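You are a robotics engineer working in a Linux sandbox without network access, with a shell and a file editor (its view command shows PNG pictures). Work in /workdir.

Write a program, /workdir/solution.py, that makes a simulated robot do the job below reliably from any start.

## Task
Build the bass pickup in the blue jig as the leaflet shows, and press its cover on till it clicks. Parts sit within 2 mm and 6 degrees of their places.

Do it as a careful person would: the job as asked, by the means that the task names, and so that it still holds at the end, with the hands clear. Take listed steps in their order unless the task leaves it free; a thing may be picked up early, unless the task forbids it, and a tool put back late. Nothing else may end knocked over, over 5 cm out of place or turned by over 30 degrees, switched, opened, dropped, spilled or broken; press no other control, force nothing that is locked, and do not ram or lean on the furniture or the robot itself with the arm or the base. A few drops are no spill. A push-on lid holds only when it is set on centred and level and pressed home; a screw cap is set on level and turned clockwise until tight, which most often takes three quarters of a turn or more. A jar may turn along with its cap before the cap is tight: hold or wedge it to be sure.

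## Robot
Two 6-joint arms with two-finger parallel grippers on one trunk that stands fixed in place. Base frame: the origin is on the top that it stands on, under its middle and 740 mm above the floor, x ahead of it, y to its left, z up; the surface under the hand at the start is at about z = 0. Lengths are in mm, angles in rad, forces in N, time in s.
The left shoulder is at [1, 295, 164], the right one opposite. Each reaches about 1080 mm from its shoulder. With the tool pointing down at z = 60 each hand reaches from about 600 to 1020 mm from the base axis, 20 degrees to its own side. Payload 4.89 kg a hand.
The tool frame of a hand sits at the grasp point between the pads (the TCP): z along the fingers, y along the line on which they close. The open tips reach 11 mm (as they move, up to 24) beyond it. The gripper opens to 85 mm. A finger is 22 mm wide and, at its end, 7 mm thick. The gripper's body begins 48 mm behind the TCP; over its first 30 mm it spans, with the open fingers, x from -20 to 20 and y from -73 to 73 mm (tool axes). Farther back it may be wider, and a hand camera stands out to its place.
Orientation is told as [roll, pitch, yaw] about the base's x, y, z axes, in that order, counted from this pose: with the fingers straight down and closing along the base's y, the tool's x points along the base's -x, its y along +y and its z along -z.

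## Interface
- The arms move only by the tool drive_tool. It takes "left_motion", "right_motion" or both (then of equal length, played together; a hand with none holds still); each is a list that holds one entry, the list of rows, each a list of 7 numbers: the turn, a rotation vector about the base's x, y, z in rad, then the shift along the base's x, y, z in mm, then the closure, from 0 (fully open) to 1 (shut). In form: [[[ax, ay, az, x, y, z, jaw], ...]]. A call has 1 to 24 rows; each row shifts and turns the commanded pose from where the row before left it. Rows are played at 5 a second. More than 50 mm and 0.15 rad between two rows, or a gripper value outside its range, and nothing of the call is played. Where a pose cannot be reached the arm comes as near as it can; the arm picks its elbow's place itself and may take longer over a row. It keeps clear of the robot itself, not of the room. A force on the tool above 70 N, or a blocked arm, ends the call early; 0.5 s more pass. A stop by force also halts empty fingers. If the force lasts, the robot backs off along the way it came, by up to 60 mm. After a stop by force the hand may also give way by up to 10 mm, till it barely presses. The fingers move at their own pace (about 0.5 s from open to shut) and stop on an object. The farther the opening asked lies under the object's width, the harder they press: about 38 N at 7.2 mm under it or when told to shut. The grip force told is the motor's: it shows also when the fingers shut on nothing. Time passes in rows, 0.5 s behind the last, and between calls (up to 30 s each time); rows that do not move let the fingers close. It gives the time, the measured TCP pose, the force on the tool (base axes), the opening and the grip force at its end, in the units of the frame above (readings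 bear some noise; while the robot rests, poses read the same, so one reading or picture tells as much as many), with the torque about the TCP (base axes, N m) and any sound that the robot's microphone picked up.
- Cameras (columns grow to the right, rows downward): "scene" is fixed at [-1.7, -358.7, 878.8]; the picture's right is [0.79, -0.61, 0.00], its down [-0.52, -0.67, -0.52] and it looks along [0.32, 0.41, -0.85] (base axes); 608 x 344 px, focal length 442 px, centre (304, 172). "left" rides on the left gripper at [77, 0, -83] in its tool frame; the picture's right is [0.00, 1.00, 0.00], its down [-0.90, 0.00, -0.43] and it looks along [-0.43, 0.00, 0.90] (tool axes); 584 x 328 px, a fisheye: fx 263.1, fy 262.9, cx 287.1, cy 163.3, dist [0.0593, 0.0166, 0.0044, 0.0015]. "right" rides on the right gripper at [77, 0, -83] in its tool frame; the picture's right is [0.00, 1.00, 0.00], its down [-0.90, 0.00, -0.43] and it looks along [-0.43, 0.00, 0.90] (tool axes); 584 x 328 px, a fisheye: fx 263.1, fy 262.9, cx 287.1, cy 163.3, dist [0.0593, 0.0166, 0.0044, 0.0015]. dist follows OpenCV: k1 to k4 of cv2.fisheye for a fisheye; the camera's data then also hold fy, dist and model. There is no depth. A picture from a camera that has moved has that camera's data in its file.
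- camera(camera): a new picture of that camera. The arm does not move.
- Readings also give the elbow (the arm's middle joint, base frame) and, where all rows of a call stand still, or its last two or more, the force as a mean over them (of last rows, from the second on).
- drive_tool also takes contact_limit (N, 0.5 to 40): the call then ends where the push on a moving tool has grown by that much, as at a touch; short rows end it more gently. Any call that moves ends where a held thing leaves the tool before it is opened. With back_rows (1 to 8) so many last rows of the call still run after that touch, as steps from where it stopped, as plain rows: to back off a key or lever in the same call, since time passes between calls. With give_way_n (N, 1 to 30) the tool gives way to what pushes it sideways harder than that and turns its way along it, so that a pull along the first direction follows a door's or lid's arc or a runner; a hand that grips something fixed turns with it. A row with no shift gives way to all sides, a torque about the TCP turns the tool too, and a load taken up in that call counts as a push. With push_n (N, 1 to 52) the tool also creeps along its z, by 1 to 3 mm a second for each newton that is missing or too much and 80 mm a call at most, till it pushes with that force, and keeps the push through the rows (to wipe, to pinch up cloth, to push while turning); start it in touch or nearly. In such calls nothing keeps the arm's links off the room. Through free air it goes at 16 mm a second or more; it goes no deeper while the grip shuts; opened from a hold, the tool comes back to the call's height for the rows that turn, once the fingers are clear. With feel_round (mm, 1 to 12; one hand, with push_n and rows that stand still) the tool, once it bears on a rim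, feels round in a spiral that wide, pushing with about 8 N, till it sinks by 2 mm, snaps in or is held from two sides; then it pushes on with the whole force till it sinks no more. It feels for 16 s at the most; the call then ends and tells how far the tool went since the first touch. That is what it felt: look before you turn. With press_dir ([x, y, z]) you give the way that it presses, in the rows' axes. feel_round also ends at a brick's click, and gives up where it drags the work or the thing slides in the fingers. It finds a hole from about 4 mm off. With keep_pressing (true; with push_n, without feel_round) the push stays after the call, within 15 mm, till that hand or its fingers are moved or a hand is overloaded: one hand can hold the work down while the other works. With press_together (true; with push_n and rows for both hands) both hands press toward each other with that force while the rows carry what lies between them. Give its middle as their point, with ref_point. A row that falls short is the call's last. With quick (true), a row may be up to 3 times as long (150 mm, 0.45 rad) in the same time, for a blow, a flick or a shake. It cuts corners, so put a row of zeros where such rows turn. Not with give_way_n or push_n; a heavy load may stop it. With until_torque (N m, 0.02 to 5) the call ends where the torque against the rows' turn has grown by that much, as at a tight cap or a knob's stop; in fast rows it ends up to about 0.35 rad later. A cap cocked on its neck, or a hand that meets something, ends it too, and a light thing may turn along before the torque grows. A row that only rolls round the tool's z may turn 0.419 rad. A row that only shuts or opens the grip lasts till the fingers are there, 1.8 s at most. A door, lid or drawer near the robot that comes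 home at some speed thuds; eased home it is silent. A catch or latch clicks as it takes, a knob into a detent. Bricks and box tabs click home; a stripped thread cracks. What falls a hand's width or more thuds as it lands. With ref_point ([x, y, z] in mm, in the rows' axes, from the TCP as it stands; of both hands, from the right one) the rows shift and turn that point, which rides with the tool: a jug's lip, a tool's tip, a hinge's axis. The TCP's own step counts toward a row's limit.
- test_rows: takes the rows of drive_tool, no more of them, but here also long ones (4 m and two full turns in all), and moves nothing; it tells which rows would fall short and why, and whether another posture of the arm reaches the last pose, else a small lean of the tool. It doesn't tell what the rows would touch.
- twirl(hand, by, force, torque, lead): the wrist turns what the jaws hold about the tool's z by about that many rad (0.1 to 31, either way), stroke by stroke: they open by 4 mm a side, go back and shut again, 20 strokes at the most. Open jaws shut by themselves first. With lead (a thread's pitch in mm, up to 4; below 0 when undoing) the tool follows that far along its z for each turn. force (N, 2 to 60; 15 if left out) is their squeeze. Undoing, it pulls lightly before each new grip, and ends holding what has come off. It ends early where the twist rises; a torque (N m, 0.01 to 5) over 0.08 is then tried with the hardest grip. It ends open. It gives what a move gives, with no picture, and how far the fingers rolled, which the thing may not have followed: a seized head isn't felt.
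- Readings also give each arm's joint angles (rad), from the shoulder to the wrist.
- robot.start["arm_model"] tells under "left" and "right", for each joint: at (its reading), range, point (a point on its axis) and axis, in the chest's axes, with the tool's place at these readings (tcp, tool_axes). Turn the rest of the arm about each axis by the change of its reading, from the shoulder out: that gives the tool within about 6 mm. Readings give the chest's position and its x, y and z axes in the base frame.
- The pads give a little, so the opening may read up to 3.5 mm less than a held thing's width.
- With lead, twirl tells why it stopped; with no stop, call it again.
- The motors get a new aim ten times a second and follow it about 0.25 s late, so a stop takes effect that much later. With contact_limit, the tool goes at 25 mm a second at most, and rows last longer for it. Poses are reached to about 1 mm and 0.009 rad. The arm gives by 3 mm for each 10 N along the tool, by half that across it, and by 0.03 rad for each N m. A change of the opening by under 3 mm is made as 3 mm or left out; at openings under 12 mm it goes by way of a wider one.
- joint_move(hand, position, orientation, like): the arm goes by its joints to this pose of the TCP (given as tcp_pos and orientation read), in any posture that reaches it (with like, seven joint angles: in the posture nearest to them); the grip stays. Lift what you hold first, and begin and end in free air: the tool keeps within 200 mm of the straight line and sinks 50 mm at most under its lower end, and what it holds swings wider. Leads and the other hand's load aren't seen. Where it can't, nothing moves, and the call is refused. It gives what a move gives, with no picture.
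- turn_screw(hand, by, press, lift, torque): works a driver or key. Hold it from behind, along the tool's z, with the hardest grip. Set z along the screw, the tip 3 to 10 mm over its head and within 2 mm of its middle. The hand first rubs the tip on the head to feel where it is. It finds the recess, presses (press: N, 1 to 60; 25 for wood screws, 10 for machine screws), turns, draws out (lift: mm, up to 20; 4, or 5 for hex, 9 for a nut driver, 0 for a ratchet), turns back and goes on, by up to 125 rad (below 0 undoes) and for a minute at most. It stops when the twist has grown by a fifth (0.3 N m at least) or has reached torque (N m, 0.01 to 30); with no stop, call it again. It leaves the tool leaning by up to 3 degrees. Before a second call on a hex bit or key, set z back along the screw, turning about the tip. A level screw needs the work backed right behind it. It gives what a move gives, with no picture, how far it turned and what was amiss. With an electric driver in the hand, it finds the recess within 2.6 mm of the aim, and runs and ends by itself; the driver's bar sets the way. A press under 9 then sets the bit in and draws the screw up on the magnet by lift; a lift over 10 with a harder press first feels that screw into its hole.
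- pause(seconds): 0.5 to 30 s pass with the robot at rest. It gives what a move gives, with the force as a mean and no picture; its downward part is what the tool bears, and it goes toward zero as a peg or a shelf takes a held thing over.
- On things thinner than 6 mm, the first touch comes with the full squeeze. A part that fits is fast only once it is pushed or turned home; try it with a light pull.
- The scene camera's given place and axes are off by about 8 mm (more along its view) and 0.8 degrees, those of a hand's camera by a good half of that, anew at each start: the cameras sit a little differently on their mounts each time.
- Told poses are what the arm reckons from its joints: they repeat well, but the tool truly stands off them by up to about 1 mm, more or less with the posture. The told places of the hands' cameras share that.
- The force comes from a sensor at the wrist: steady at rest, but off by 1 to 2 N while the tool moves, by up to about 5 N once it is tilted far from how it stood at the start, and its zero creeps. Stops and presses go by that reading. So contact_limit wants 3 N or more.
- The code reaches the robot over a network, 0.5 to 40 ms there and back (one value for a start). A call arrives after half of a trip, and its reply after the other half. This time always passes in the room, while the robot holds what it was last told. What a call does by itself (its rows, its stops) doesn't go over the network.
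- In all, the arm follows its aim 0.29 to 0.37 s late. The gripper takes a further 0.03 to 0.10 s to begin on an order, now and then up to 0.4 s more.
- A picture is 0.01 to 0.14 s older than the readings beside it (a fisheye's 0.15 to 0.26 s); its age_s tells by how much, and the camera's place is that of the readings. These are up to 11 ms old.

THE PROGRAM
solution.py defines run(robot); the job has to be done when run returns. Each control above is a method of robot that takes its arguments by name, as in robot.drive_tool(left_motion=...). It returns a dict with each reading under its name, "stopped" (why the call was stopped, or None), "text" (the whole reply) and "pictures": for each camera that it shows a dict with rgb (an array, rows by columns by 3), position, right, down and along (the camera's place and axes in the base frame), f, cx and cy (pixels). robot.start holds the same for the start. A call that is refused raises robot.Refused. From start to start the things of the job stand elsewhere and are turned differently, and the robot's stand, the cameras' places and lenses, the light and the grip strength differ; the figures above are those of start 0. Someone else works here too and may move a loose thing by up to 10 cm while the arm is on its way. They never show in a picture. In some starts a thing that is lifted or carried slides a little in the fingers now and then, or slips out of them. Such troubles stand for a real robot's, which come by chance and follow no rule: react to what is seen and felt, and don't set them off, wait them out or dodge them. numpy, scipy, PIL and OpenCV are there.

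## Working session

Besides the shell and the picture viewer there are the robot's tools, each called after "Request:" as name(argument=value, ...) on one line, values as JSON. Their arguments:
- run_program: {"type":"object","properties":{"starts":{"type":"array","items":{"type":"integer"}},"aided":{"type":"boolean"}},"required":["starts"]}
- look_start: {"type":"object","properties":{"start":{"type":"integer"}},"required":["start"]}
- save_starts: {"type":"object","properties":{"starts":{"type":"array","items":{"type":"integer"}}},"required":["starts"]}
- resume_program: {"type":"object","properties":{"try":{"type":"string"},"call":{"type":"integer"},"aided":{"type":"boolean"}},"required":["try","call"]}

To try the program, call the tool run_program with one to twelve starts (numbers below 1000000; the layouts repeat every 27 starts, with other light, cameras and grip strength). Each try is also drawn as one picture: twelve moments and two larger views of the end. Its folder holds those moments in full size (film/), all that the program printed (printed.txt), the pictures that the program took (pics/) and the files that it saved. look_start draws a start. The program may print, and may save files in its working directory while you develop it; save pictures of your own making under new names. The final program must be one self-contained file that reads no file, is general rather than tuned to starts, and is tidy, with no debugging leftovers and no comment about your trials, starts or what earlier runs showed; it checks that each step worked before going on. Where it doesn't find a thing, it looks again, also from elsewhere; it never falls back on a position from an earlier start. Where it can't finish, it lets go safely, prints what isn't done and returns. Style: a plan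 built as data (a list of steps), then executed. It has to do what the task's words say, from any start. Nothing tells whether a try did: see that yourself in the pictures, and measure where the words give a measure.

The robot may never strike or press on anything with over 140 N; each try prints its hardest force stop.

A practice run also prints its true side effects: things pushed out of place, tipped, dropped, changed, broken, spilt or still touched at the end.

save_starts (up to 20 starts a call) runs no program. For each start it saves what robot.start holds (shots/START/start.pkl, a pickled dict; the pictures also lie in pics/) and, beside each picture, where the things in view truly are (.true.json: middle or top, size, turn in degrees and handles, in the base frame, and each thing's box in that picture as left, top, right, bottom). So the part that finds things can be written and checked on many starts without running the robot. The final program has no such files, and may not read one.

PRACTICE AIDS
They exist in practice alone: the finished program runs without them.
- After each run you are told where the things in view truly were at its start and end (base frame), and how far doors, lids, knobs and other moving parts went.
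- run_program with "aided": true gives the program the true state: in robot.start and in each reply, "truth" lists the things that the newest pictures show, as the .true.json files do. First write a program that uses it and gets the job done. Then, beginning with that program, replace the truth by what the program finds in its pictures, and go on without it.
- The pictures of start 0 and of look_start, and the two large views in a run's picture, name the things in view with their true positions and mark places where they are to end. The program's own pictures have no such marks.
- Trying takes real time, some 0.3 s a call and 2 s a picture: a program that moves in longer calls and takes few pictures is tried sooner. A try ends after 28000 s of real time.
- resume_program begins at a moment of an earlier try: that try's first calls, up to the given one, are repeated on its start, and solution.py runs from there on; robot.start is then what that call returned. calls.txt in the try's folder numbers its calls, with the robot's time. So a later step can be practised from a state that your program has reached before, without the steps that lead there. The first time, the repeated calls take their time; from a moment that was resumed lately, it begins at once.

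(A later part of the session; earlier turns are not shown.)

```bash
cd /workdir && cat src/3_motion.py src/6_scout.py
```

```text
# ---------------------------------------------------------------- moving the arms

JAW_SPAN = 85.0
ELBOW_MOST = 2.70       # folded farther, an arm meets its own shoulder
WRIST_HIGH = 260.0      # from the TCP to the middle of the wrist
WORK_HIGH = 215.0       # up to this height of the TCP, a wrist passes under the shelf
UNSEEN_TOP = 42.0       # loose parts that were not noticed stay below this


class Arm:
    """One arm: its joints, its camera, where it was last told to be and what it holds."""

    def __init__(self, name, start):
        self.name = name
        model = start["arm_model"][name]
        chest = frame(*start["chest position"])
        chest[:3, :3] = np.array(start["chest axes"]).T
        joints = [k for k, axis in enumerate(model["axis"]) if any(axis)]
        self.rest, self.range = np.array(model["at"])[joints], np.array(model["range"])[joints]
        self.range[2, 1] = min(self.range[2, 1], ELBOW_MOST + 0.05)
        self.points = apply(chest, np.array(model["point"])[joints])
        self.axes = unit(np.array(model["axis"])[joints]) @ chest[:3, :3].T
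        self.rest_hand = frame(*model["tcp"])
        self.rest_hand[:3, :3] = Rotation.from_matrix(np.array(model["tool_axes"]).T * [-1, 1, -1]).as_matrix()
        self.rest_hand = chest @ self.rest_hand
        self.aim = np.r_[start[name + "_tcp_pos"], start[name + "_orientation"]]
        self.opening = JAW_SPAN
        self.camera = inv(frame(*self.aim)) @ camera_frame(start["pictures"][name])
        self.tint, self.pictures = tint_of(start["pictures"][name]), 1
        self.mount, self.calibrated, self.parked = np.eye(4), False, False
        self.held, self.span = None, 0.0        # what it holds, and how wide that is
        self.grip = self.taken = np.eye(4)      # the held thing in the hand's frame: now and as taken
        self.middle = 0.0       # where along the hand's y its camera sees the pads meet

    def forward(self, angles):
        """The joints' points and axes, and the hand's frame."""
        turns = Rotation.from_rotvec(self.axes * (angles - self.rest)[:, None]).as_matrix()
        turn, offset, points, axes = np.eye(3), np.zeros(3), [], []
        for point, axis, own in zip(self.points, self.axes, turns):
            points.append(turn @ point + offset)
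            axes.append(turn @ axis)
            turn = turn @ own
            offset = points[-1] - turn @ point
        hand = np.eye(4)
        hand[:3, :3], hand[:3, 3] = turn, offset
        return np.array(points), np.array(axes), hand @ self.rest_hand

    def solve(self, pose):
        """The joint angles for a pose, with its yaw taken as it is wound; None if out of range."""
        goal, angles = frame(*pose), self.rest.copy()
        wrist, rest_wrist = (spot(hand, (0, 0, WRIST_HIGH)) - self.points[0] for hand in (goal, self.rest_hand))
        swing = wrap(np.arctan2(wrist[1], wrist[0]) - np.arctan2(rest_wrist[1], rest_wrist[0]))
        angles[0] += swing * self.axes[0, 2]
        angles[-1] += (pose[5] - yaw_of(self.rest_hand) - swing) * self.axes[-1, 2]
        for _ in range(25):
            points, axes, hand = self.forward(angles)
            turn = Rotation.from_matrix(goal[:3, :3] @ hand[:3, :3].T).as_rotvec()
            error = np.r_[goal[:3, 3] - hand[:3, 3], 200 * turn]
            if norm(error) < 1:
                return angles if self.leeway(angles) > 0.05 else None
            rows = np.hstack([np.cross(axes, hand[:3, 3] - points), 200 * axes]).T
            change = np.linalg.solve(rows.T @ rows + 100 * np.eye(6), rows.T @ error)
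            angles = angles + change / max(1, abs(change).max() / 0.4)
        return None

    def leeway(self, angles):
        """How far the joints are from their ends, and the elbow and wrist from lying straight."""
        return min((angles - self.range[:, 0]).min(), (self.range[:, 1] - angles).min(),
                   angles[2] - 0.3, abs(np.sin(angles[4])) - 0.25)

    def links(self, angles):
        """Points along the forearm and the wrist, which are some 60 mm thick round them."""
        points, axes, hand = self.forward(angles)
        elbow, first, second, third = points[2:]
        chain = [elbow, first, second, second + axes[4] * ((third - second) @ axes[4]), spot(hand, (0, 0, 190))]
        return np.vstack([np.linspace(a, b, 6) for a, b in zip(chain, chain[1:])])

    def skin(self, opening):
        """Points on the hand and on what it holds, in the hand's frame."""
        held = [apply(self.grip, skin(self.held.shape.boxes, 8))] if self.held else []
        return np.vstack([hand_skin(opening)] + held)


def between(first, second, step, turn):
    """Poses from the first (left out) to the second, no farther apart than a step and a turn."""
    change = second - first
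    count = max(1, int(np.ceil(max(norm(change[:3]) / step, abs(change[3:]).sum() / turn))))
    return [first + change * k / count for k in range(1, count + 1)]


def rows_through(poses, opening):
    rows = []
    for first, second in zip(poses, poses[1:]):
        turn = Rotation.from_euler("xyz", second[3:]) * Rotation.from_euler("xyz", first[3:]).inv()
        turn = turn.as_rotvec() * (abs(second[3:] - first[3:]).max() > 1e-9)
        rows.append([*map(float, turn), *map(float, second[:3] - first[:3]), 1 - float(opening) / JAW_SPAN])
    return rows


class Rig:
    """The robot, and the room as far as it is known: plans ways through it and drives them."""

    def __init__(self, robot):
        self.robot, self.reading = robot, robot.start
        self.arms = {name: Arm(name, robot.start) for name in ("right", "left")}
        self.bench = self.leaflet = None
        self.body = [Thing(TRUNK, np.eye(4))] + [Thing(ARM_FOOT, frame(*arm.points[0, :2])) for arm in self.arms.values()]
        self.room = []
        self.loose = []
        self.clicked = False

    def set_bench(self, place):
        self.bench, self.leaflet = Thing(TRAYS, place), Thing(LEAFLET, place @ LEAFLET_FRAME)
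        self.room = [self.bench, self.leaflet, Thing(FURNITURE, place), Thing(BENCH_TOP, place)]

    def obstacles(self, *but):
        held = [arm.held for arm in self.arms.values()]
        return [thing for thing in self.room + self.body + self.loose if thing not in but and thing not in held]

    def pose(self, arm, near=None):
        """The pose that an arm last told, its yaw wound like that of its aim or of another pose near by."""
        told = frame(*self.reading[arm.name + "_tcp_pos"], *self.reading[arm.name + "_orientation"])
        return pose_of(told, (arm.aim if near is None else near)[5])

    def force(self, arm):
        return np.array(self.reading[arm.name + "_contact_force"])

    def width(self, arm):
        return self.reading[arm.name + "_width"]

    def drive(self, arm, *goals, step=45.0, turn=0.14, opening=None, settle=0, **options):
        """Go straight from goal to goal. Tells whether the way was gone to its end."""
        arm.opening = arm.opening if opening is None else float(np.clip(opening, 0, JAW_SPAN))
        arm.parked = False
        poses = [arm.aim]
        for goal in goals:
            poses += between(poses[-1], np.array(goal, float), step, turn)
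        poses += [poses[-1]] * settle
        while len(poses) > 1:
            part, poses = poses[:25], poses[24:]
            self.reading = self.robot.drive_tool(**{arm.name + "_motion": [rows_through(part, arm.opening)]},
                                                 **options)
            self.clicked |= bool(re.search("heard:.*(snap|click)", self.reading["text"]))
            reached, stopped = self.pose(arm, part[len(part) // 2]), self.reading["stopped"] or ""
            if arm.held:
                arm.held.frame = frame(*reached) @ arm.grip
                if "left the tool" in stopped or self.width(arm) < arm.span - 4.5:
                    arm.aim, name, arm.held = reached, arm.held.shape.name, None
                    raise Trouble(f"the {name} slipped out of the fingers")
            if "row's line" in stopped:
                dense = np.vstack([np.linspace(a, b, 200) for a, b in zip(part, part[1:])])
                arm.aim = dense[norm((dense - reached) * [1, 1, 1, 50, 50, 50], axis=1).argmin()]
                return False
            if stopped or "out of reach" in self.reading["text"] or "push_n" in options:
                arm.aim = reached
                return False
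            arm.aim = part[-1].copy()
            if norm(self.force(arm)) < 2:
                arm.aim += 0.3 * (reached - part[-1])
        return True

    def creep(self, arm, *goals, force=4.0, step=1.5, settle=1):
        """Go slowly from goal to goal. Tells whether the hand met no such force."""
        return self.drive(arm, *goals, step=step, contact_limit=force, settle=settle)

    def set_opening(self, arm, opening):
        self.drive(arm, arm.aim, opening=opening)

    def look(self, arm):
        """Take a picture. Where the camera is told to ride on the hand is averaged over all of them."""
        picture = self.robot.camera(camera=arm.name)["pictures"][arm.name]
        arm.pictures += 1
        change = step_between(frame(*self.pose(arm)) @ arm.camera, camera_frame(picture))
        arm.camera = arm.camera @ nudge(change / arm.pictures)
        return View(picture, arm, self.width(arm))

    def clearance(self, points, poses, things):
        return gaps(np.vstack([apply(frame(*pose), points) for pose in poses]), things).min()

    def reaches(self, arm, pose):
        """Whether the joints allow a pose with the forearm and wrist clear of the room."""
        angles = arm.solve(pose)
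        return angles is not None and gaps(arm.links(angles), self.room, 80.0).min() > 68

    def short_rows(self, arm, poses):
        """The rows of a way that the robot itself finds out of reach, counted back from the last."""
        rows = rows_through([arm.aim] + list(poses), arm.opening)
        try:
            text = self.robot.test_rows(**{arm.name + "_motion": [rows]})["text"]
        except self.robot.Refused:
            return [len(rows)]
        listed = re.search(r"short: row ([\d, ]+)", text)
        return [len(rows) - int(row) for row in re.findall(r"\d+", listed[1])] if listed else [len(rows)] * ("short" in text)

    def route(self, arm, goal, opening, then=()):
        """A free way to a goal: up, across (if need be by the middle of the bench) and down."""
        points, things = arm.skin(max(opening, self.width(arm))), self.obstacles()
        if not all(self.reaches(arm, pose) for pose in (goal, *then)):
            return None
        middle = (arm.aim + goal) / 2
        hub = np.r_[self.bench.position[0] + 10, middle[1], 0, 0, 0, middle[5]]
        for height, vias in itertools.product((0, 95, 130, 170, WORK_HIGH), ([], [hub])):
            ends = [np.r_[pose[:2], max(pose[2], height), pose[3:]] for pose in (arm.aim, goal)]
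            level = ends[:1] + [raised(via, (ends[0][2] + ends[1][2]) / 2) for via in vias] + ends[1:]
            across = [pose for a, b in zip(level, level[1:]) for pose in between(a, b, 25, 0.2)]
            lowest = min(apply(frame(*pose), points)[:, 2].min() for pose in ends + across)
            if lowest < UNSEEN_TOP or self.clearance(points, across, things) < 10:
                continue
            if self.clearance(arm.skin(opening), between(ends[1], goal, 15, 1), things) < 1:
                return None
            if not all(self.reaches(arm, pose) for pose in across[::2]):
                continue
            way = [pose for pose, before in zip(level + [goal], [arm.aim] + level) if norm(pose - before) > 1e-6] or [goal]
            poses = [arm.aim] + way + list(then)
            short = self.short_rows(arm, [pose for a, b in zip(poses, poses[1:]) for pose in between(a, b, 200, 0.7)])
            if not short:
                return way
            if min(short) <= len(then):
                return None
        return None

    def travel(self, arm, goal, opening=None, then=()):
        """Go to a goal by a free way, if there is one that also allows the poses after it."""
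        opening = arm.opening if opening is None else opening
        self.park(next(other for other in self.arms.values() if other is not arm))
        if arm.aim[2] > WORK_HIGH + 80:
            self.drive(arm, np.r_[arm.aim[:2], WORK_HIGH, arm.aim[3:]])
        way = self.route(arm, goal, self.width(arm) if arm.held else opening, then)
        if way is None:
            return False
        if not self.drive(arm, *way, opening=opening, step=35 if arm.held else 48, settle=2):
            raise Trouble(f"the {arm.name} arm was stopped on its way")
        return True

    def come_forward(self, arm, bench):
        """Take a hand out from under the shelf. The wrist leads at the height that it has, so that the
        fingers rise over the leaflet if they are behind it."""
        x, y, z, *_, yaw = arm.aim
        middle = 300 if bench is None else bench[0, 3]
        swing = [(x, y, max(z, 260) + WRIST_HIGH * (1 - np.cos(lean)), 0, -lean, yaw) for lean in (0.2, 0.45, 0.7)]
        if x > middle + 170 and not self.drive(arm, *swing, (middle + 60, y, 250, 0, 0, yaw), step=35, turn=0.1):
            raise Trouble(f"the {arm.name} arm could not come out from under the shelf")

    def park(self, arm):
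        """Lift an arm high up before its own shoulder, where the other one can pass under it."""
        if arm.parked:
            return
        base = arm.points[0]
        goal = np.array([base[0] + 255, base[1] - 135 * np.sign(base[1]), 500, 0, 0, 0])
        near = np.r_[goal[:2], max(arm.aim[2], WORK_HIGH), goal[3:]]
        way = self.route(arm, near, self.width(arm)) if self.room and arm.aim[2] < WORK_HIGH else None
        if not self.drive(arm, *(way or [np.r_[arm.aim[:2], near[2], arm.aim[3:]], near]), goal):
            raise Trouble(f"the {arm.name} arm could not be parked")
        arm.parked = True

    def windings(self, arm, place):
        """The poses of a hand's frame, one for each way to wind the wrist to it."""
        pose = pose_of(place)
        return [pose + [0, 0, 0, 0, 0, turns * 2 * np.pi] for turns in (-1, 0, 1)
                if abs(pose[5] + turns * 2 * np.pi) < 4.7]

    def face(self, arm, point, distance, yaw, pitch):
        """Bring a point into the free part of the camera's picture, as nearly in the way asked as
        the room allows. Tells whether it allows any way."""
        choices = sorted(itertools.product(np.arange(-4, 5) * np.pi / 4, (0, -0.25, 0.3, -0.55, 0.6), (1, 1.25, 1.6)),
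                         key=lambda c: 0.5 * abs(c[0]) + 2 * abs(c[1]) + 2.5 * (c[2] - 1))
        opening = arm.opening if arm.held else JAW_SPAN
        points = arm.skin(opening)
        for turn, lean, farther in choices:
            place = frame(*point, pitch=pitch + lean, yaw=yaw + turn)
            place = place @ frame(*(-arm.camera[:3, 3] - distance * farther * np.array([0.247, 0, -0.969])))
            for pose in sorted(self.windings(arm, place), key=lambda p: abs(p[5] - arm.aim[5])):
                if self.clearance(points, [pose], self.obstacles()) > 12 and self.travel(arm, pose, opening):
                    return True
        return False
# ---------------------------------------------------------------- looking round

# Where to look, in the bench's frame: x, y, the camera's distance, the hand's yaw and pitch.
TOUR = [(-70, 205, 200, 0, 0.25), (60, 215, 230, 0, 0), (40, 220, 230, -1.57, 0.1),
        (40, -120, 210, -1.57, 0.25), (-110, -130, 200, -1.57, 0.25), (-150, -190, 200, 0, 0.25),
        (-210, -320, 220, 0, 0.5), (-130, -310, 200, 0, 0.25), (-120, -270, 210, 1.57, 0.25),
        (40, -250, 230, 1.57, 0.25), (10, -280, 230, 0, 0.1), (70, -190, 220, 0, 0)]
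SWEEP = [(-190, 40, 0), (-80, 60, 1.57), (50, 60, 0), (50, 180, 1.57), (-70, 190, 0), (-190, 170, 1.57),
         (-190, 310, 0), (-70, 310, 1.57), (60, 310, 0), (60, 430, 1.57), (-70, 430, 0), (-190, 430, 1.57)]
ROUND_THE_JIG = [(190, 0, 0), (190, -0.9, 0.5), (170, -1.9, 0.1), (190, -2.6, 0.4), (190, 0.9, 0.5), (170, 1.9, 0.1)]
STOCK = {COVER: 1, PLATE: 1, SPACER: 2, COIL: 2, MAGNET: 2, POLE: 10}
LEFT_TRAY = (PLATE, SPACER, MAGNET)

# How far a thing may be from where it was, along and about its own axes.
ON_THE_BENCH = (2.0, 2.0, 0.5, 0.002, 0.002, 0.02)
IN_ITS_PLAY = np.array([0.6, 0.6, 1e-4, 1e-6, 1e-6, 0.007])


class Scout:
    """Takes the pictures and keeps track of where the jig and the parts are."""

    def __init__(self, robot):
        self.rig = Rig(robot)
        self.arm = self.rig.arms["right"]
        self.built = {}
        self.mishaps = []       # places at which a part could not be taken

    def look(self):
        return self.rig.look(self.arm)

    def look_at(self, point, distance, yaw=None, pitch=0.25):
        """A list of one picture of a point, or of none if the hand cannot get there."""
        yaw = self.arm.aim[5] if yaw is None else yaw
        return [self.look()] if self.rig.face(self.arm, point, distance, yaw, pitch) else []

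    def screens(self, *but):
        """What may hide something from a camera."""
        things = self.rig.loose + self.rig.body + [self.rig.leaflet]
        return [thing for thing in things if thing not in but and thing.shape.name != "cloth"]

    def stock(self, shape):
        """The things of a shape that are known to lie about."""
        return [thing for thing in self.rig.loose if thing.shape.kind is shape and thing not in self.built.values()]

    def missing(self, shape):
        return STOCK[shape] - sum(thing.shape.kind is shape for thing in self.rig.loose)

    def find_bench(self):
        rig, pictures = self.rig, self.rig.robot.start["pictures"]
        views = [View(pictures["scene"])] + [View(pictures[name], arm) for name, arm in rig.arms.items()]
        place = find_trays(views)
        for name in ("left", "right"):
            rig.come_forward(rig.arms[name], place)
            rig.park(rig.arms[name])
        if place is None:
            views = [View(rig.robot.camera(camera="scene")["pictures"]["scene"])]
            place = find_trays(views + [rig.look(arm) for arm in rig.arms.values()])
        if place is None:
            raise Trouble("the trays are nowhere to be seen")
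        rig.set_bench(place)

    def find_jig(self):
        """The jig's frame, give or take half a turn, and the pictures in which it was found."""
        bench, views = self.rig.bench.frame, []
        chart = Chart(spot(bench, (-60, 0, 0))[:2], (260, 300), 3)
        screens = [self.rig.leaflet, *self.rig.body]
        for x, y in ((-20, 0), (-70, 120), (-70, -120), (-150, 0), (40, 120), (40, -120)):
            for view in self.look_at(spot(bench, (x, y, 0)), 300, 0.0):
                view.fingers += [copy.copy(self.arm.held)] if self.arm.held else []
                views.append(view)
                place = find_blue_jig(views, chart, screens)
                if place is not None:
                    return place, views
        raise Trouble("the jig is nowhere to be seen")

    def calibrate_camera(self):
        """Calibrate the camera of the arm in use on the jig. Tells the pictures taken for that."""
        arm, jig = self.arm, self.built["jig"]
        views = [view for distance, yaw, pitch in ROUND_THE_JIG
                 for view in self.look_at(spot(jig.frame, (0, 0, 25)), distance, yaw, pitch)]
        target, others = Thing(JIG, levelled(jig.frame)), self.screens(jig)
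        calibrate(arm, [view.blueness() for view in views], [target], others, (24, 20, 16, 12, 8, 6, 5, 5))
        calibrate(arm, views, [target], others, (4, 3, 2.5, 2, 1.5, 1.25))
        if agreement([target], views, others) < 0.7:
            raise Trouble(f"the {arm.name} camera could not be calibrated")
        shift(list(self.built.values()), target.frame)
        arm.calibrated = True
        return views

    def use(self, arm):
        self.arm = arm
        if not arm.calibrated:
            self.calibrate_camera()

    def tour(self):
        return [view for x, y, distance, yaw, pitch in TOUR
                for view in self.look_at(spot(self.rig.bench.frame, (x, y, TRAY_TOP)), distance, yaw, pitch)]

    def grounds(self, point):
        """What a pole piece at a point may lie on."""
        on_jig = gaps(np.array([point]), [self.built["jig"]], 60.0)[0] < 35
        return [self.rig.bench] + [thing for thing in self.built.values() if on_jig and thing.shape is not POLE]

    def inspect(self, pole, views=()):
        """Take a close look at a pole piece from two sides from which it shows. Tells whether it is one."""
        others, close = self.screens(pole), []

        def telling(views):
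            return [view for view in views if view.sees(pole.position[None], others)[0]]

        for yaw in yaw_of(self.rig.bench.frame) + np.array([0, 1.57, -1.57, 3.14]):
            if len(close) < 2:
                close += telling(self.look_at(pole.position, 150, yaw, -0.1))
        pole.views = views_of(pole, telling(views), others, 2) + close
        found = find_poles(pole.views, self.grounds(pole.position), others, Chart(pole.position[:2], (12, 12), 1.5), 1)
        if not found or found[0][0] < 0.17:
            return False
        pole.frame = found[0][1].frame
        return True

    def take_stock(self, shape, views, chart, on_jig=False):
        """Add the things of a shape that the pictures show and that are not known yet."""
        if shape is POLE:
            grounds = self.grounds(self.built["jig"].position) if on_jig else [self.rig.bench]
            for merit, pole in find_poles(views, grounds, self.screens(), chart, self.missing(POLE)):
                doubts = sum(norm(pole.position - place) < 7 for place in self.mishaps)
                sure = merit > 0.3 and tilt_of(pole.frame) < 0.05 and len(views) >= len(TOUR) / 2 and not doubts
                if self.missing(POLE) > 0 and doubts < 3 and (sure or self.inspect(pole, views)):
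                    self.rig.loose.append(pole)
            return
        low = [TRAY_TOP, 0.0, BLOCK_TOP] if shape in (COIL, COVER) else [BLOCK_TOP, TRAY_TOP, 0.0]
        for feet in ([foot + np.array([0, -4, 4]) for foot in (34, 45, 23)] if on_jig else [low, [3, 0, 6, 20]]):
            if self.missing(shape):
                self.rig.loose += find_parts(shape, views, self.screens(), self.missing(shape), feet)

    def face_the_label(self, views):
        """Turn the jig's frame so that its lettered side is toward -y, as in the leaflet."""
        jig = self.built["jig"]
        for side in (None, *SIDES):
            if side:
                views = views + self.look_at(spot(jig.frame, (0, 50 * side, 10)), 180,
                                             yaw_of(jig.frame) - side * np.pi / 2, -0.3)
            front, back = (lettering(jig, side, views, self.screens(jig)) for side in SIDES)
            if front is not None or back is not None:
                if (0.22 if front is None else front) < (0.22 if back is None else back):
                    jig.frame = jig.frame @ HALF_TURNS[1]
                return

    def survey(self):
        """Find the bench and the jig, calibrate the camera on them, and find the parts."""
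        rig = self.rig
        self.find_bench()
        jig = self.built["jig"] = Thing(JIG, self.find_jig()[0])
        rig.loose.append(jig)
        of_jig, views = self.calibrate_camera(), self.tour()
        place = find_trays(of_jig + views)
        trays = Thing(TRAYS, rig.bench.frame if place is None else place)
        home_in(trays, views, (4, 4, 0, 0, 0, 0.015), [jig], tries=300)
        calibrate(self.arm, of_jig + views, [jig, trays], [], (3, 2.5, 2, 1.5, 1.25))
        rig.set_bench(trays.frame)
        rig.loose += find_cloth(views, trays)
        self.face_the_label(of_jig + views)
        for shape in STOCK:
            self.take_stock(shape, views, Chart(spot(trays.frame, (-50, -220, 0))[:2], (240, 190), 2))

    def seek(self, shape, views, chart, on_jig=False):
        """Take stock when a flat part may have fallen, and so may lean or stand on its side."""
        loose, count = self.rig.loose, len(self.rig.loose)
        for high in sorted({False, on_jig}):
            if self.missing(shape):
                self.take_stock(shape, views, chart, high)
        if shape is not POLE:
            doubtful = [thing for thing in loose[count:]
                        if agreement([thing], views_of(thing, views), self.screens(thing)) < 0.8][-1:]
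            if doubtful or self.missing(shape):
                for thing in find_tumbled(shape, views, self.grounds(self.built["jig"].position), self.screens(*doubtful)):
                    if not doubtful or tilt_of(thing.frame) > 0.06:
                        loose[:] = [other for other in loose if other not in doubtful] + [thing]

    def search(self, shape, point):
        """Look for the missing things of a shape at a point, round it, and at last all over the bench."""
        views, (x0, y0, _), bench = [], point, self.rig.bench.frame
        on_jig = len(self.grounds([x0, y0, 0])) > 1
        for reach, stops in ((50, [(-30, 0, 0), (20, 35, 1.57), (20, -35, -1.57)]),
                             (170, [(90, 0, 0), (0, -90, -1.57), (-90, 0, 0), (0, 90, 1.57)])):
            views += [view for x, y, yaw in stops for view in self.look_at([x0 + x, y0 + y, 8 + 22 * on_jig], 190, yaw)]
            self.seek(shape, views, Chart((x0, y0), (reach, reach), 2), on_jig)
            if not self.missing(shape):
                return
        for side in sorted(SIDES, key=lambda side: -side * (y0 - bench[1, 3])):
            views = [view for x, y, yaw in SWEEP for view in self.look_at(spot(bench, (x, y * side, 0)), 230, yaw * side)]
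            self.seek(shape, views, Chart(spot(bench, (-50, 240 * side, 0))[:2], (290, 300), 2))
            if not self.missing(shape):
                return

    def relocate(self, thing, point):
        """Forget where a thing was, and search for it from a point."""
        self.rig.loose.remove(thing)
        self.search(thing.shape.kind, point)

    def review(self, shape):
        """When no thing of a shape can be taken: make sure of the pole pieces in the way, which may
        have been knocked elsewhere, and search for those things that are missing."""
        for pole in self.stock(POLE):
            if gaps(pole.position[None], self.stock(shape))[0] < 25 and not self.inspect(pole):
                self.rig.loose.remove(pole)
        if self.missing(shape):
            self.search(shape, spot(self.rig.bench.frame, (0, 205 if shape in LEFT_TRAY else -205, 0)))

    def confirm(self, thing):
        """Whether a thing still lies where it did, as far as a new picture tells; its frame is fitted to that."""
        others, before, view = self.screens(thing), thing.frame, self.look()
        if thing.shape is POLE:
            grounds = self.grounds(thing.position)
            blind = [each.without(grounds, others) for each in (view, *thing.views)]
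            if view.sees(thing.position[None])[0] and pin_down_pole(before, blind[:1], grounds, others)[0] < 0.12:
                return False
            thing.frame = pin_down_pole(before, blind, grounds, others)[1]
            return True
        home_in(thing, [view], (1.2, 1.2, 0.2, 0, 0, 0.02), others, tries=200)
        fit([thing], [view], (2, 2, 0.3, 0.004, 0.004, 0.03), others, expected=before)
        return agreement([thing], [view], others) > 0.45

    def refit(self, view, play):
        """Fit the jig and what is built in it to a picture: all as one, then the parts within a
        share of their play. Tells whether the jig still stands there."""
        jig, *parts = self.built.values()
        others, before = self.screens(), jig.frame
        fit([jig, *parts], [view], ON_THE_BENCH, others, expected=levelled(before))
        if agreement([jig, *parts], [view], others) < 0.4:
            shift([jig, *parts], before)
            return False
        if parts and play:
            fit(parts, [view], play * IN_ITS_PLAY, others)
        return True

    def follow_jig(self):
        """Find the jig again after it has been moved."""
        built, (place, views) = list(self.built.values()), self.find_jig()
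        shift(built, place @ HALF_TURNS[int(place[:3, 0] @ built[0].frame[:3, 0] < 0)])
        fit(built, views, ON_THE_BENCH, self.screens(self.arm.held), (4, 3, 2, 1.5))
```

```bash
cd /workdir && cat src/4_finding.py; cat dev.py rep.py
```

```text
# ---------------------------------------------------------------- finding things in pictures

# How far a thing may be from a guess, along and about its own axes.
LYING_LEVEL = (2.5, 2.5, 0.3, 0.003, 0.003, 0.04)
LYING_ASKEW = (3, 3, 3, 0.12, 0.08, 0.05)
LYING_TUMBLED = (3, 3, 3, 0.2, 0.12, 0.05)


def views_of(thing, views, others=(), most=4):
    """The pictures that show a thing best."""
    def worth(view):
        return len(visible_edges(thing, view, others)[0]) / norm(view.eye - thing.position) ** 2
    ranked = sorted(((worth(view), k) for k, view in enumerate(views)), reverse=True)
    return [views[k] for value, k in ranked[:most] if value > 0.15 * ranked[0][0]]


def colour_of(thing, view, others):
    points = apply(thing.frame, thing.shape.face)
    points = points[view.shows(points, [other for other in others if other is not thing])]
    return np.median(view.sample(view.project(points)[None])[0], 0) if len(points) > 3 else None


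def has_its_colour(thing, views, others=()):
    """Whether a thing's top has the right colour in any picture; glare may spoil it in some."""
    for colour in (colour_of(thing, view, others) for view in views):
        if colour is not None:
            red, green, blue = np.log(colour + 10)
            grey = abs(red - blue) < 0.2
            if {PLATE: green - blue > 0.5 and red - green < 0.48 * (green - blue),
                    SPACER: grey and colour[1] > 120, COVER: colour[1] < 100}.get(thing.shape.kind, grey):
                return True
    return False


def has_room(thing, others):
    """Whether a thing neither sticks in the bench nor in anything large."""
    points = apply(thing.frame, skin(thing.shape.boxes, 6))
    return min(points[:, 2].min(), gaps(points, [other for other in others if other.shape is not POLE]).min()) > -3


def pin_down(thing, views, others):
    """Fit a thing to pictures as lying level, or askew where they clearly show it so."""
    home_in(thing, views, LYING_LEVEL, others, tries=250)
    fit([thing], views, LYING_LEVEL, others)
    level = agreement([thing], views, others)
    if level < 0.85:
        askew = Thing(thing.shape, thing.frame)
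        home_in(askew, views, LYING_ASKEW, others, rounds=5)
        fit([askew], views, LYING_ASKEW, others)
        if agreement([askew], views, others) > level + 0.12:
            thing.frame = askew.frame


def find_parts(shape, views, others, count, feet):
    """Up to so many more things of a shape that lie more or less level in the pictures, at one of
    several heights; the first of these is the likeliest."""
    guesses = [(merit, Thing(shape, place), view) for view in views
               for merit, place in match_outline(shape, view, Chart(view.middle()[:2], (190, 190), 1.5), feet[0])]
    found, tried = [], []
    for _, thing, view in sorted(guesses, key=lambda guess: -guess[0]):
        known = [*others, *found]
        if len(found) == count or len(tried) > count + 8:
            break
        taken = tried + [other.position for other in known if other.shape.kind is shape or feet[0] < JIG.high[2] / 2]
        if any(norm(thing.position[:2] - place[:2]) < 8 for place in taken) or not has_its_colour(thing, [view], known):
            continue
        tried.append(thing.position)
        near = views_of(thing, views, known)
        way = (view.eye - thing.position) / (view.eye[2] - thing.position[2] - shape.face[0, 2])
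        frames = np.array([frame(*way * (foot - feet[0])) @ thing.frame for foot in feet])
        thing.frame = frames[support(thing, frames, near, known, 2.0).argmax()]
        pin_down(thing, near, known)
        if (tilt_of(thing.frame) < 0.45 and has_room(thing, others)
                and agreement([thing], near, known) > 0.6 and has_its_colour(thing, near, known)):
            found.append(thing)
    return found


def find_tumbled(shape, views, grounds, things):
    """A list of one flat part that leans or stands on its side, or of none. Only those edges count
    that nothing known accounts for."""
    views = [view.without(grounds, things) for view in views]
    guesses = [(merit, place, view.eye) for view in views
               for merit, place in match_outline(shape, view, Chart(view.middle()[:2], (190, 190), 1.5), 12.0)]
    middle, top = frame(z=shape.face[0, 2] / 2), shape.face[0, 2] / 2 + 12
    steps = nudge(np.random.default_rng(0).normal(size=(500, 6)) * [4, 3, 0, 0, 0, 0.04])
    found, tried = [], []
    for _, place, eye in sorted(guesses, key=lambda guess: -guess[0]):
        if len(tried) == 5 or any(norm(place[:3, 3] - other) < 8 for other in tried):
            continue
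        tried.append(place[:3, 3])
        places = place @ middle @ steps
        places[:, :3, 3] += np.linspace(-12, 45, len(steps))[:, None] * (eye - place[:3, 3]) / (eye[2] - top)
        near, starts = views_of(Thing(shape, place), views, things), []
        for roll, pitch in itertools.product(np.arange(-3, 5) * np.pi / 8, (0, -0.25, 0.25)):
            frames = places @ frame(roll=roll, pitch=pitch) @ inv(middle)
            merits = support(Thing(TUMBLED[shape], frames[len(frames) // 2]), frames, near, [], 2.0, most=60)
            starts.append((merits.max(), Thing(TUMBLED[shape], frames[merits.argmax()])))
        for _, thing in sorted(starts, key=lambda start: -start[0])[:4]:
            home_in(thing, near, LYING_TUMBLED, things, rounds=6)
            fit([thing], near, LYING_TUMBLED, things)
            if has_room(thing, things):
                found.append((agreement([thing], near, things), thing))
    return [thing for merit, thing in sorted(found, key=lambda item: -item[0])[:1] if merit > 0.5]


def in_rack_hole(trays, points, radius):
    return (norm(apply(inv(trays.frame), points)[:, None, :2] - RACK_HOLES, axis=2) < radius).any(1)


def ground(grounds, points):
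    """The height of what lies under points: the bench or one of the grounds. The first of these is
    the trays, whose rack has holes."""
    height = np.zeros(len(points))
    for thing in grounds:
        local, boxes = apply(inv(thing.frame), points)[:, None, :2], thing.shape.boxes
        over = ((local > boxes[:, 0, :2]) & (local < boxes[:, 1, :2])).all(2)
        height = np.maximum(height, (over * (boxes[:, 1, 2] + thing.position[2])).max(1))
    return np.where(in_rack_hole(grounds[0], points, POLE_RADIUS + 1) & (height < RACK_TOP + 1), TRAY_TOP, height)


def resting(grounds, things, places, attitudes):
    """The frames of pole pieces at level places and in attitudes (tilt and its bearing), let down
    to the ground. Those that would stick in something or topple over are left out."""
    turns = Rotation.from_euler("yz", attitudes).as_matrix()
    frames = np.tile(np.eye(4), (len(places), len(turns), 1, 1))
    frames[..., :3, :3], frames[..., :2, 3] = turns, places[:, None]
    frames = frames.reshape(-1, 4, 4)
    half, radius = POLE_LONG / 2, POLE_RADIUS
    upright, flat = frames[:, 2, 2] > 0.9999, frames[:, 2, 2] < 0.01
    foot = np.c_[radius * ~upright, np.zeros(len(frames)), -half * ~flat]
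    foot = frames[:, :3, 3] + np.einsum("nij,nj->ni", frames[:, :3, :3], foot)
    frames[:, 2, 3] = ground(grounds, foot) - foot[:, 2]
    outline = np.vstack([ring(0, 0, z, radius, 6, (-0.52, 5.76))[:, :3] for z in (-half, 0, half)]
                        + [[(radius, 0, z) for z in np.linspace(-half, half, 9)], [(0, 0, -half)]])
    points = apply(frames, outline)
    gap = gaps(points.reshape(-1, 3), [grounds[0], *things], 3.0).reshape(points.shape[:2])
    gap = np.minimum(gap, points[..., 2])
    across = ((points - frames[:, None, :3, 3])[..., :2] * (foot - frames[:, :3, 3])[:, None, :2]).sum(2) <= 0
    propped = upright | flat | ((gap < 1) & across & (points[..., 2] > points[..., 2].min(1)[:, None] + 3)).any(1)
    racked = in_rack_hole(grounds[0], apply(frames, [(0, 0, -half)])[:, 0], 2.5) & (frames[:, 2, 2] > 0.9)
    return frames[((gap.min(1) > -1) & propped) | racked]


def pole_merit(frames, views, things, blur):
    """How well pole pieces at many frames would lie on the pictures' edges, from -1 to 1. Their top
    rim, lower rim and flanks count, and for those that lie, the streaks of the mirrored room."""
    half = POLE_LONG / 2
    streaks = [line((x, y, -half), (x, y, half), 6, 3) for x, y, *_ in ring(0, 0, 0, POLE_RADIUS, 8, (-1.2, 1.2))]
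    edges = np.vstack([POLE.edges] + streaks)
    rims, flanks = edges[:, 5] == 0, (edges[:, 5] != 0) & (edges[:, 0] == 0)
    kinds = np.array([rims & (edges[:, 2] > 0), rims & (edges[:, 2] < 0), flanks, ~rims & ~flanks])
    upright, lying = np.array([(0.55, 0.13, 0.32, 0), (0.28, 0.22, 0.28, 0.22)]) @ (kinds / kinds.sum(1, keepdims=True))
    shares = lying + (upright - lying) * frames[:, 2, 2:3] ** 2
    total, weights = np.zeros(len(frames)), np.zeros(len(frames))
    for view in views:
        away = norm(frames[:, :3, 3] - view.eye, axis=1)
        weight = (150 / away) ** 2 * (away < 340) * view.sees(frames[:, :3, 3], things)
        for batch in np.array_split(np.flatnonzero(weight), np.count_nonzero(weight) // 3000 + 1):
            if len(batch):
                _, pixels, normals = trace(view, facing(POLE, frames[batch], view.eye), edges)
                total[batch] += weight[batch] * (edge_support(view, pixels, normals, blur) * shares[batch]).sum(1)
        weights += weight
    return total / (weights + 0.25)


def busy_places(views, grounds, things, chart):
    """For each place of a chart, how much the pictures show edges that run more than one way."""
    points = chart.points(0)
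    points[..., 2] = np.maximum(ground(grounds, points.reshape(-1, 3)).reshape(points.shape[:2]) + 4, 11)
    total, weights = 0, 0.15
    for view in views:
        edges = view.edge_map(0)
        busy = cv2.GaussianBlur(norm(edges, axis=2), (0, 0), 5) - norm(view.edge_map(5), axis=2)
        away = norm(points - view.eye, axis=2)
        weight = (150 / away) ** 2 * (away < 340) * view.sees(points.reshape(-1, 3), things).reshape(away.shape)
        total, weights = total + weight * np.sqrt(view.sample(view.project(points), busy).clip(0)), weights + weight
    return total / weights


def attitude_of(place):
    return tilt_of(place), np.arctan2(place[1, 2], place[0, 2])


def pin_down_pole(place, views, grounds, things):
    """The best frame for a pole piece near a guess, and its merit."""
    for size in (1, 0.35):
        tilt, bearing = attitude_of(place)
        steps = size * np.linspace(-1, 1, 5)
        tilts = [tilt] if tilt < 0.05 or tilt > 1.55 else np.clip(tilt + 0.16 * steps, 0.2, 1.35)
        attitudes = list(itertools.product(tilts, [0] if tilt < 0.05 else bearing + 0.2 * steps))
        places = Chart(place[:2, 3], (1.5 * size, 1.5 * size), 0.5 * size).points(0)[..., :2].reshape(-1, 2)
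        frames = np.vstack([[place], resting(grounds, things, places, attitudes)])
        merits = pole_merit(frames, views, things, 0.8)
        place = frames[merits.argmax()]
    return merits.max(), place


def find_poles(views, grounds, things, chart, count):
    """Up to so many pole pieces within a chart, however they stand, lean or lie, with their merits."""
    views = [view.without(grounds, things) for view in views]
    busy = ndimage.grey_closing(busy_places(views, grounds, things, chart), int(18 / chart.cell))
    places = chart.points(0)[busy >= max(0.35, np.sort(busy.ravel())[-min(1500, busy.size)])][:, :2]
    attitudes = [(tilt, turn * np.pi * k / number) for k in range(18) for tilt, turn, number in (
        (0, 0, 1), (0.33, 2, 8), (0.6, 2, 12), (0.87, 2, 16), (1.14, 2, 16), (np.pi / 2, 1, 12)) if k < number]
    if not len(places):
        return []
    frames = np.vstack([resting(grounds, things, some, attitudes) for some in np.array_split(places, len(places) // 100 + 1)])
    merits = pole_merit(frames, views, things, 1.2)
    found = []
    while len(frames) and merits.max() > 0.11 and len(found) < count + 6:
        near = norm(frames[:, :3, 3] - frames[merits.argmax(), :3, 3], axis=1) < 9.5
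        kinds = np.digitize(frames[:, 2, 2], [0.01, 0.9999])
        fits = [pin_down_pole(frames[np.where(near & (kinds == kind), merits, -1).argmax()], views, grounds, things)
                for kind in set(kinds[near])]
        merit, place = max(fits, key=lambda item: item[0] - 0.04 * (0.01 < item[1][2, 2] < 0.9999))
        found.append((merit, Thing(POLE, place)))
        rest = ~near & (norm(frames[:, :3, 3] - place[:3, 3], axis=1) > 9.5)
        frames, merits = frames[rest], merits[rest]
    return sorted(found, key=lambda item: -item[0])


def find_cloth(views, bench):
    """The room that the red cloth may take, as far as no picture shows it empty."""
    cell = 12.0
    chart, heights = Chart(bench.position[:2], (360, 660), cell), np.arange(cell / 2, 175, cell)
    points = np.stack([chart.points(z) for z in heights], 2)
    red, clear = np.zeros(points.shape[:3]), np.zeros(points.shape[:3], bool)
    for view in views:
        mask = ndimage.binary_closing(np.pad(view.cloth, 20, "edge"), iterations=8)
        mask = ndimage.binary_fill_holes(mask)[20:-20, 20:-20]
        seen = view.shows(points.reshape(-1, 3)).reshape(red.shape)
        pixels = view.project(points).reshape(len(chart.xs), -1, 2)
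        hit = view.sample(pixels, mask.astype(np.float32)).reshape(red.shape) > 0.5
        red, clear = red + (seen & hit), clear | (seen & ~hit)
    labels, count = ndimage.label(np.logical_and.accumulate((red >= 2) & ~clear, 2))
    if not count:
        return []
    body = labels == np.bincount(labels.ravel())[1:].argmax() + 1
    boxes = [box(chart.xs[i] + np.array([-cell, cell]) / 2, chart.ys[np.flatnonzero(body[i, :, k])[[0, -1]]],
                 (0, heights[k] + cell))
             for i in range(len(chart.xs)) for k in range(0, len(heights), 2) if body[i, :, k].any()]
    return [Thing(Shape("cloth", boxes), np.eye(4))] if boxes else []


def lettering(jig, side, views, others):
    """How much white lettering one long side of the jig shows; None if no picture shows that side."""
    points = apply(jig.frame, skin([box(50, (50.3 * side,) * 2, (6, 14))], 0.7))
    def frontal(view):
        toward = view.eye - points.mean(0)
        return side * toward @ jig.frame[:3, 1] / norm(toward) ** 2 * view.shows(points[::9], others).mean() ** 3
    view = max(views, key=frontal)
    if frontal(view) < 1 / 900:
        return None
    red = view.sample(view.project(points[view.shows(points, others)])[None])[0, :, 0]
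    return np.log((np.percentile(red, 90) + 10) / (np.percentile(red, 20) + 10))
# ---- development hooks
import pickle, time, io, os, glob, traceback, base64, zlib
np.set_printoptions(suppress=True,precision=2,linewidth=200)
ARMED=[]; STEP=[0]; LOGF=open('log.txt','w'); NCALL=[0]; VLOG=[]; TRUTH=[None]; LASTPIC=[None]
def say(*a): print(*a,file=LOGF,flush=True)
SHAPES={s.name:s for s in (JIG,PLATE,SPACER,MAGNET,COIL,COVER,POLE,TRAYS,FURNITURE,LEAFLET,BENCH_TOP,TRUNK,ARM_FOOT)}
class Spy:
    def __init__(s,r): s.r=r; s.start=r.start; s.Refused=r.Refused
    def __getattr__(s,n):
        def f(**k):
            let_go=False
            if n=='drive_tool' and ARMED and ARMED[0].arm.held:
                key=ARMED[0].arm.name+'_motion'; rows=[list(r) for r in k[key][0]]
                if ARMED[1]<0.2*len(rows)+0.3 and 'push_n' not in k:
                    r=min(int(ARMED[1]/0.2),len(rows)-1); jaw=rows[0][6]; rows=rows[:r+3]
                    for row in rows[r:]: row[6]=max(jaw-18/85,0)
                    k={key:[rows]}; let_go=True; say(' DROP at row',r); ARMED.clear()
                else: ARMED[1]-=0.2*len(rows)+0.5
            elif n=='drive_tool': ARMED.clear()
            NCALL[0]+=1; rep=getattr(s.r,n)(**k)
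            if let_go:
                NCALL[0]+=1; rep=dict(s.r.drive_tool(**{key:[[[0,0,0,0,0,0,jaw]]]})); rep['stopped']='it left the tool (practice)'
            if n=='camera': LASTPIC[0]=rep['pictures'][k['camera']]
            if rep.get('truth'): TRUTH[0]=rep['truth']
            if n=='drive_tool':
                h='left' if 'left_motion' in k else 'right'; rows=np.array(k[h+'_motion'][0]); o=' '.join(f'{a[:2]}={b}' for a,b in k.items() if 'motion' not in a)
                extra=[l for l in rep['text'].splitlines() if not l.startswith(('time','left_','right_','chest','stopped in','right joints','left joints'))]
                say(f'   #{NCALL[0]} {h[0]} n{len(rows)} d',rows[:,3:6].sum(0),o or '','->',np.array(rep[h+'_tcp_pos']),(np.array(rep[h+'_orientation'])*1000).round().astype(int),'F',np.array(rep[h+'_contact_force']),'w',rep[h+'_width'],('STOP' if "row's line" in rep['stopped'] else rep['stopped']) if rep['stopped'] else '',extra or '')
            if n=='test_rows' and 'short' in rep['text']: say('   test:',rep['text'][:200])
            return rep
        return f
class Pk(pickle.Pickler):
    def persistent_id(s,o):
        if isinstance(o,Shape) and SHAPES.get(o.name) is o: return 'S'+o.name
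        if isinstance(o,Spy): return 'robot'
        if isinstance(o,type) and o.__name__ in('Job','Scout','Rig','Arm','Thing','Shape','View'): return 'C'+o.__name__
def save_state(job,name):
    views=job.views; rd=job.rig.reading; job.rig.reading={k:v for k,v in rd.items() if k!='pictures'}
    job.views=[]
    for v in views:
        w=copy.copy(v); w.rgb=cv2.imencode('.jpg',v.rgb.astype(np.uint8),[1,97])[1]; w.edge_maps={}; w.__dict__.pop('cloth',0); job.views.append(w)
    try:
        def flat(o): return o
        with open(name,'wb') as f: DevPk(f).dump(job)
    finally: job.views=views; job.rig.reading=rd
def _make(name,d):
    o=object.__new__(globals()[name]); return o
class DevPk(Pk):
    def reducer_override(s,o):
        if type(o).__name__ in('Job','Scout','Rig','Arm','Thing','Shape','View') and not isinstance(o,type):
            return (object.__new__,(type(o),),o.__dict__)
        return NotImplemented
def load_state(data,robot):
    class U(pickle.Unpickler):
        def persistent_load(s,p): return robot if p=='robot' else SHAPES[p[1:]] if p[0]=='S' else globals()[p[1:]]
    job=U(io.BytesIO(data)).load()
    for v in job.views: v.rgb=cv2.imdecode(v.rgb,1).astype(np.float32)
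    return job
def draw(view,things,name,scale=2):
    im=cv2.resize(view.rgb.clip(0,255).astype(np.uint8),None,fx=scale,fy=scale,interpolation=cv2.INTER_CUBIC)
    for t in things:
        if len(t.shape.edges):
            e,pl=visible_edges(t,view,things)
            if len(e):
                for p in view.project(apply(pl,e[:,:3])): cv2.circle(im,tuple(int(x) for x in np.round((p+.5)*scale-.5)),0,(255,0,255) if t.shape is not POLE else (0,255,0),-1)
    cv2.imwrite(name,im[...,::-1],[1,90])
def wrap_method(cls,name,after):
    old=getattr(cls,name)
    def f(self,*a,**k):
        r=old(self,*a,**k); after(self,r,*a); return r
    setattr(cls,name,f)
def P(f): 
    p=np.r_[f[:3,3],np.degrees(Rotation.from_matrix(f[:3,:3]).as_euler('xyz'))] if abs(f[2,0])<.99 else np.r_[f[:3,3],np.degrees(attitude_of(f))]
    return p
def snap(job,tag):
    v=job.views[-1]; draw(v,job.screens(),f'o{NCALL[0]:03d}_{tag}.jpg')
    VLOG.append(dict(pic={**LASTPIC[0],'rgb':cv2.imencode('.jpg',np.asarray(LASTPIC[0]['rgb'],np.uint8),[1,97])[1]},call=NCALL[0],tag=tag,opening=job.rig.width(job.arm),arm=job.arm.name,mount=job.arm.mount,grip=job.arm.grip,things=[(t.shape.name,t.frame,t is job.arm.held,t in job.built.values()) for t in job.rig.loose if t.shape.name!='cloth']))
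def a_sight(job,r,step,*a):
    v=job.views[-1]; o=job.screens(); snap(job,'sight')
    say(f' sight #{NCALL[0]} grip',P(job.arm.grip),'ag',round(agreement([job.arm.held],[v],o),2),'jig',P(job.built['jig'].frame),round(agreement(list(job.built.values()),[v],o),2),'off seat',P(inv(job.seat_of(step))@job.arm.held.frame))
wrap_method(Job,'sight',a_sight)
def a_look(job,r): job.views=[r]
wrap_method(Scout,'look',a_look)
wrap_method(Job,'feel_top',lambda job,r,*a: say(' feel_top',round(r,2)))
def a_confirm(job,r,thing):
    snap(job,'confirm'); say(f' confirm #{NCALL[0]}',thing.shape.name,r,P(thing.frame),round(agreement([thing],job.views[-1:],job.screens(thing)),2))
wrap_method(Job,'confirm',a_confirm)
def a_check(job,r,step,thing):
    snap(job,'seat'); say(f' seat #{NCALL[0]}',r,P(inv(job.seat_of(step))@thing.frame),np.round(job.note,2))
wrap_method(Job,'looks_seated',a_check)
wrap_method(Job,'tamp',lambda job,r,step: say(' tamp',r,np.array(job.felt)))
def a_watch(job,r):
    if getattr(job,'slide',None): say(' slide?',np.round(job.slide[:2],2),P(job.slide[2]),'taken',P(job.arm.taken)); job.slide=None
wrap_method(Job,'watch_grip',a_watch)
def a_insert(job,r,step,aside):
    s=job.seat_poses(step)[0]; e=job.rig.pose(job.arm)-s
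    say(' insert',r,aside,'err',job.seat_of(step)[:3,:3].T@e[:3],np.degrees(e[3:]),'lowest',job.lowest(s))
wrap_method(Job,'insert',a_insert)
wrap_method(Job,'go_to_grasp',lambda job,r,thing,*a: say(' grasp',job.arm.name,'at',P(thing.frame),*(('cost',round(r.cost,1),P(r.hand),r.width,r.opening,r.direct) if r else ('NONE',))))
wrap_method(Job,'inspect',lambda job,r,pole,*a: say(' inspect',r,P(pole.frame)))
wrap_method(Job,'search',lambda job,r,shape,point: say(' search',shape.name,point,'missing',job.missing(shape),[P(t.frame) for t in job.stock(shape)][-1:]))
wrap_method(Job,'set_down',lambda job,r: say(' set_down',P(frame(*job.arm.aim))))
def a_survey(job,r):
    say('mount',P(job.arm.mount))
    for t in job.rig.loose: say('  ',t.shape.name,P(t.frame))
wrap_method(Job,'survey',a_survey)
_print=print
def print(*a,**k):
    if 'file' not in k: _print('!!',*a,file=LOGF,flush=True)
    _print(*a,**k)
_build=Job.build
def build(job,step):
    k=PLAN.index(step)
    STEP[0]=k
    if k>=STOP_AT: raise SystemExit
    if SAVE: save_state(job,f'state{k:02d}.pkl')
    say(f'== {k} {step.name} after call {NCALL[0]} t={job.rig.reading["time"]} cpu={time.process_time():.0f}')
    return _build(job,step)
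Job.build=build
STOP_AT=99; SAVE=True; RESUME=None; ASIDE={}; DROP={}
wrap_method(Job,'gauge_pole',lambda job,r: say(' gauge shift',P(job.arm.grip)-P(job.arm.taken)))
_insert=Job.insert
def insert(job,step,aside):
    k=PLAN.index(step)
    if k in ASIDE: aside=ASIDE.pop(k); say(' INJECT aside',aside)
    return _insert(job,step,aside)
Job.insert=insert
def a_hold(job,r,*a):
    if STEP[0] in DROP: ARMED[:]=[job,DROP.pop(STEP[0])]
wrap_method(Job,'hold',a_hold)
wrap_method(Job,'review',lambda job,r,shape: say(' review',shape.name,'missing',job.missing(shape),'poles missing',job.missing(POLE)))
def a_seek(job,r,shape,*a):
    if shape is not POLE and job.stock(shape) and a[0]:
        t=job.stock(shape)[-1]; say(' seek',shape.name,'missing',job.missing(shape),'tumbled' if t.shape is not shape else '',P(t.frame),round(agreement([t],views_of(t,a[0]),job.screens(t)),2))
wrap_method(Job,'seek',a_seek)
wrap_method(Job,'drag',lambda job,r,thing,way: say(' drag from',P(thing.frame),'by',way))
DROPS=(0,0)
_run=run
def run(robot):
    spy=Spy(robot)
    rnd=np.random.default_rng(int(abs(np.sum(robot.start['right_tcp_pos'])*10+np.sum(robot.start['left_tcp_pos'])*70)))
    for k in [*rnd.choice([0,1,2,3,4,5,6,17],DROPS[0],replace=False),*rnd.choice(np.arange(7,17),DROPS[1],replace=False)]: DROP[int(k)]=round(rnd.uniform(1,6),1)
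    say('DROP',DROP)
    try:
        if RESUME:
            path,k,NCALL[0]=RESUME; job=load_state(open(path,'rb').read(),spy)
            job.rig.reading={**job.rig.reading,**{a:b for a,b in robot.start.items() if a!='pictures'}}
            job.__dict__.setdefault('failed',[]); job.__dict__.setdefault('mishaps',[]); job.part=None; job.rig.clicked=False
            for step in PLAN[k:]: job.build(step)
            job.withdraw()
        else: _run(spy)
    except SystemExit: pass
    except Exception: say(traceback.format_exc()); _print(traceback.format_exc()[-150:])
    import resource; say('END calls',NCALL[0],'cpu',round(time.process_time()),'MB',resource.getrusage(0).ru_maxrss//1024)
    pickle.dump(VLOG,open('vlog.pkl','wb'))
"""replay helpers"""
from offrun import *
import os,warnings
warnings.filterwarnings('ignore')
SHAPES={s.name:s for s in (JIG,PLATE,SPACER,MAGNET,COIL,COVER,POLE,TRAYS,FURNITURE,LEAFLET,BENCH_TOP,TRUNK,ARM_FOOT)}
class Run:
    def __init__(s,d):
        s.d=d if '/' in d else 'runs/'+d
        s.cams=[int(l.split()[0]) for l in open(s.d+'/calls.txt') if 'camera' in l]
        s.fs=[x for x in sorted(glob.glob(s.d+'/pics/*.png'),key=lambda f:int(f.split('/')[-1].split('_')[0])) if '/000_' not in x]
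        s.rig=Rig(Fake(pickle.load(open('shots/0/start.pkl','rb'))))
        for n,a in s.rig.arms.items():
            if os.path.exists(f'{s.d}/pics/000_{n}.png'): a.tint=tint_of(load_pic(f'{s.d}/pics/000_{n}.png'))
        s.L=pickle.load(open(s.d+'/vlog.pkl','rb')) if os.path.exists(s.d+'/vlog.pkl') else []
        for e in s.L: s.rig.arms[e['arm']].mount=e['mount']
    def state(s,k):
        class U(pickle.Unpickler):
            def persistent_load(u,p): return None if p=='robot' else SHAPES[p[1:]] if p[0]=='S' else globals()[p[1:]]
        job=U(open(f'{s.d}/state{k:02d}.pkl','rb')).load()
        for v in job.views: v.rgb=cv2.imdecode(v.rgb,1).astype(np.float32)
        for n,a in job.rig.arms.items():
            if a.calibrated: s.rig.arms[n].mount=a.mount
        return job
    def V(s,c,opening=85):
        f=s.fs[s.cams.index(c)]; return View(load_pic(f),s.rig.arms[f[:-4].split('_')[-1]],opening)
    def E(s,c):
        e=[e for e in s.L if e['call']==c][-1]; v,T=view_of(s.d,e,s.rig); return e,v,T
```

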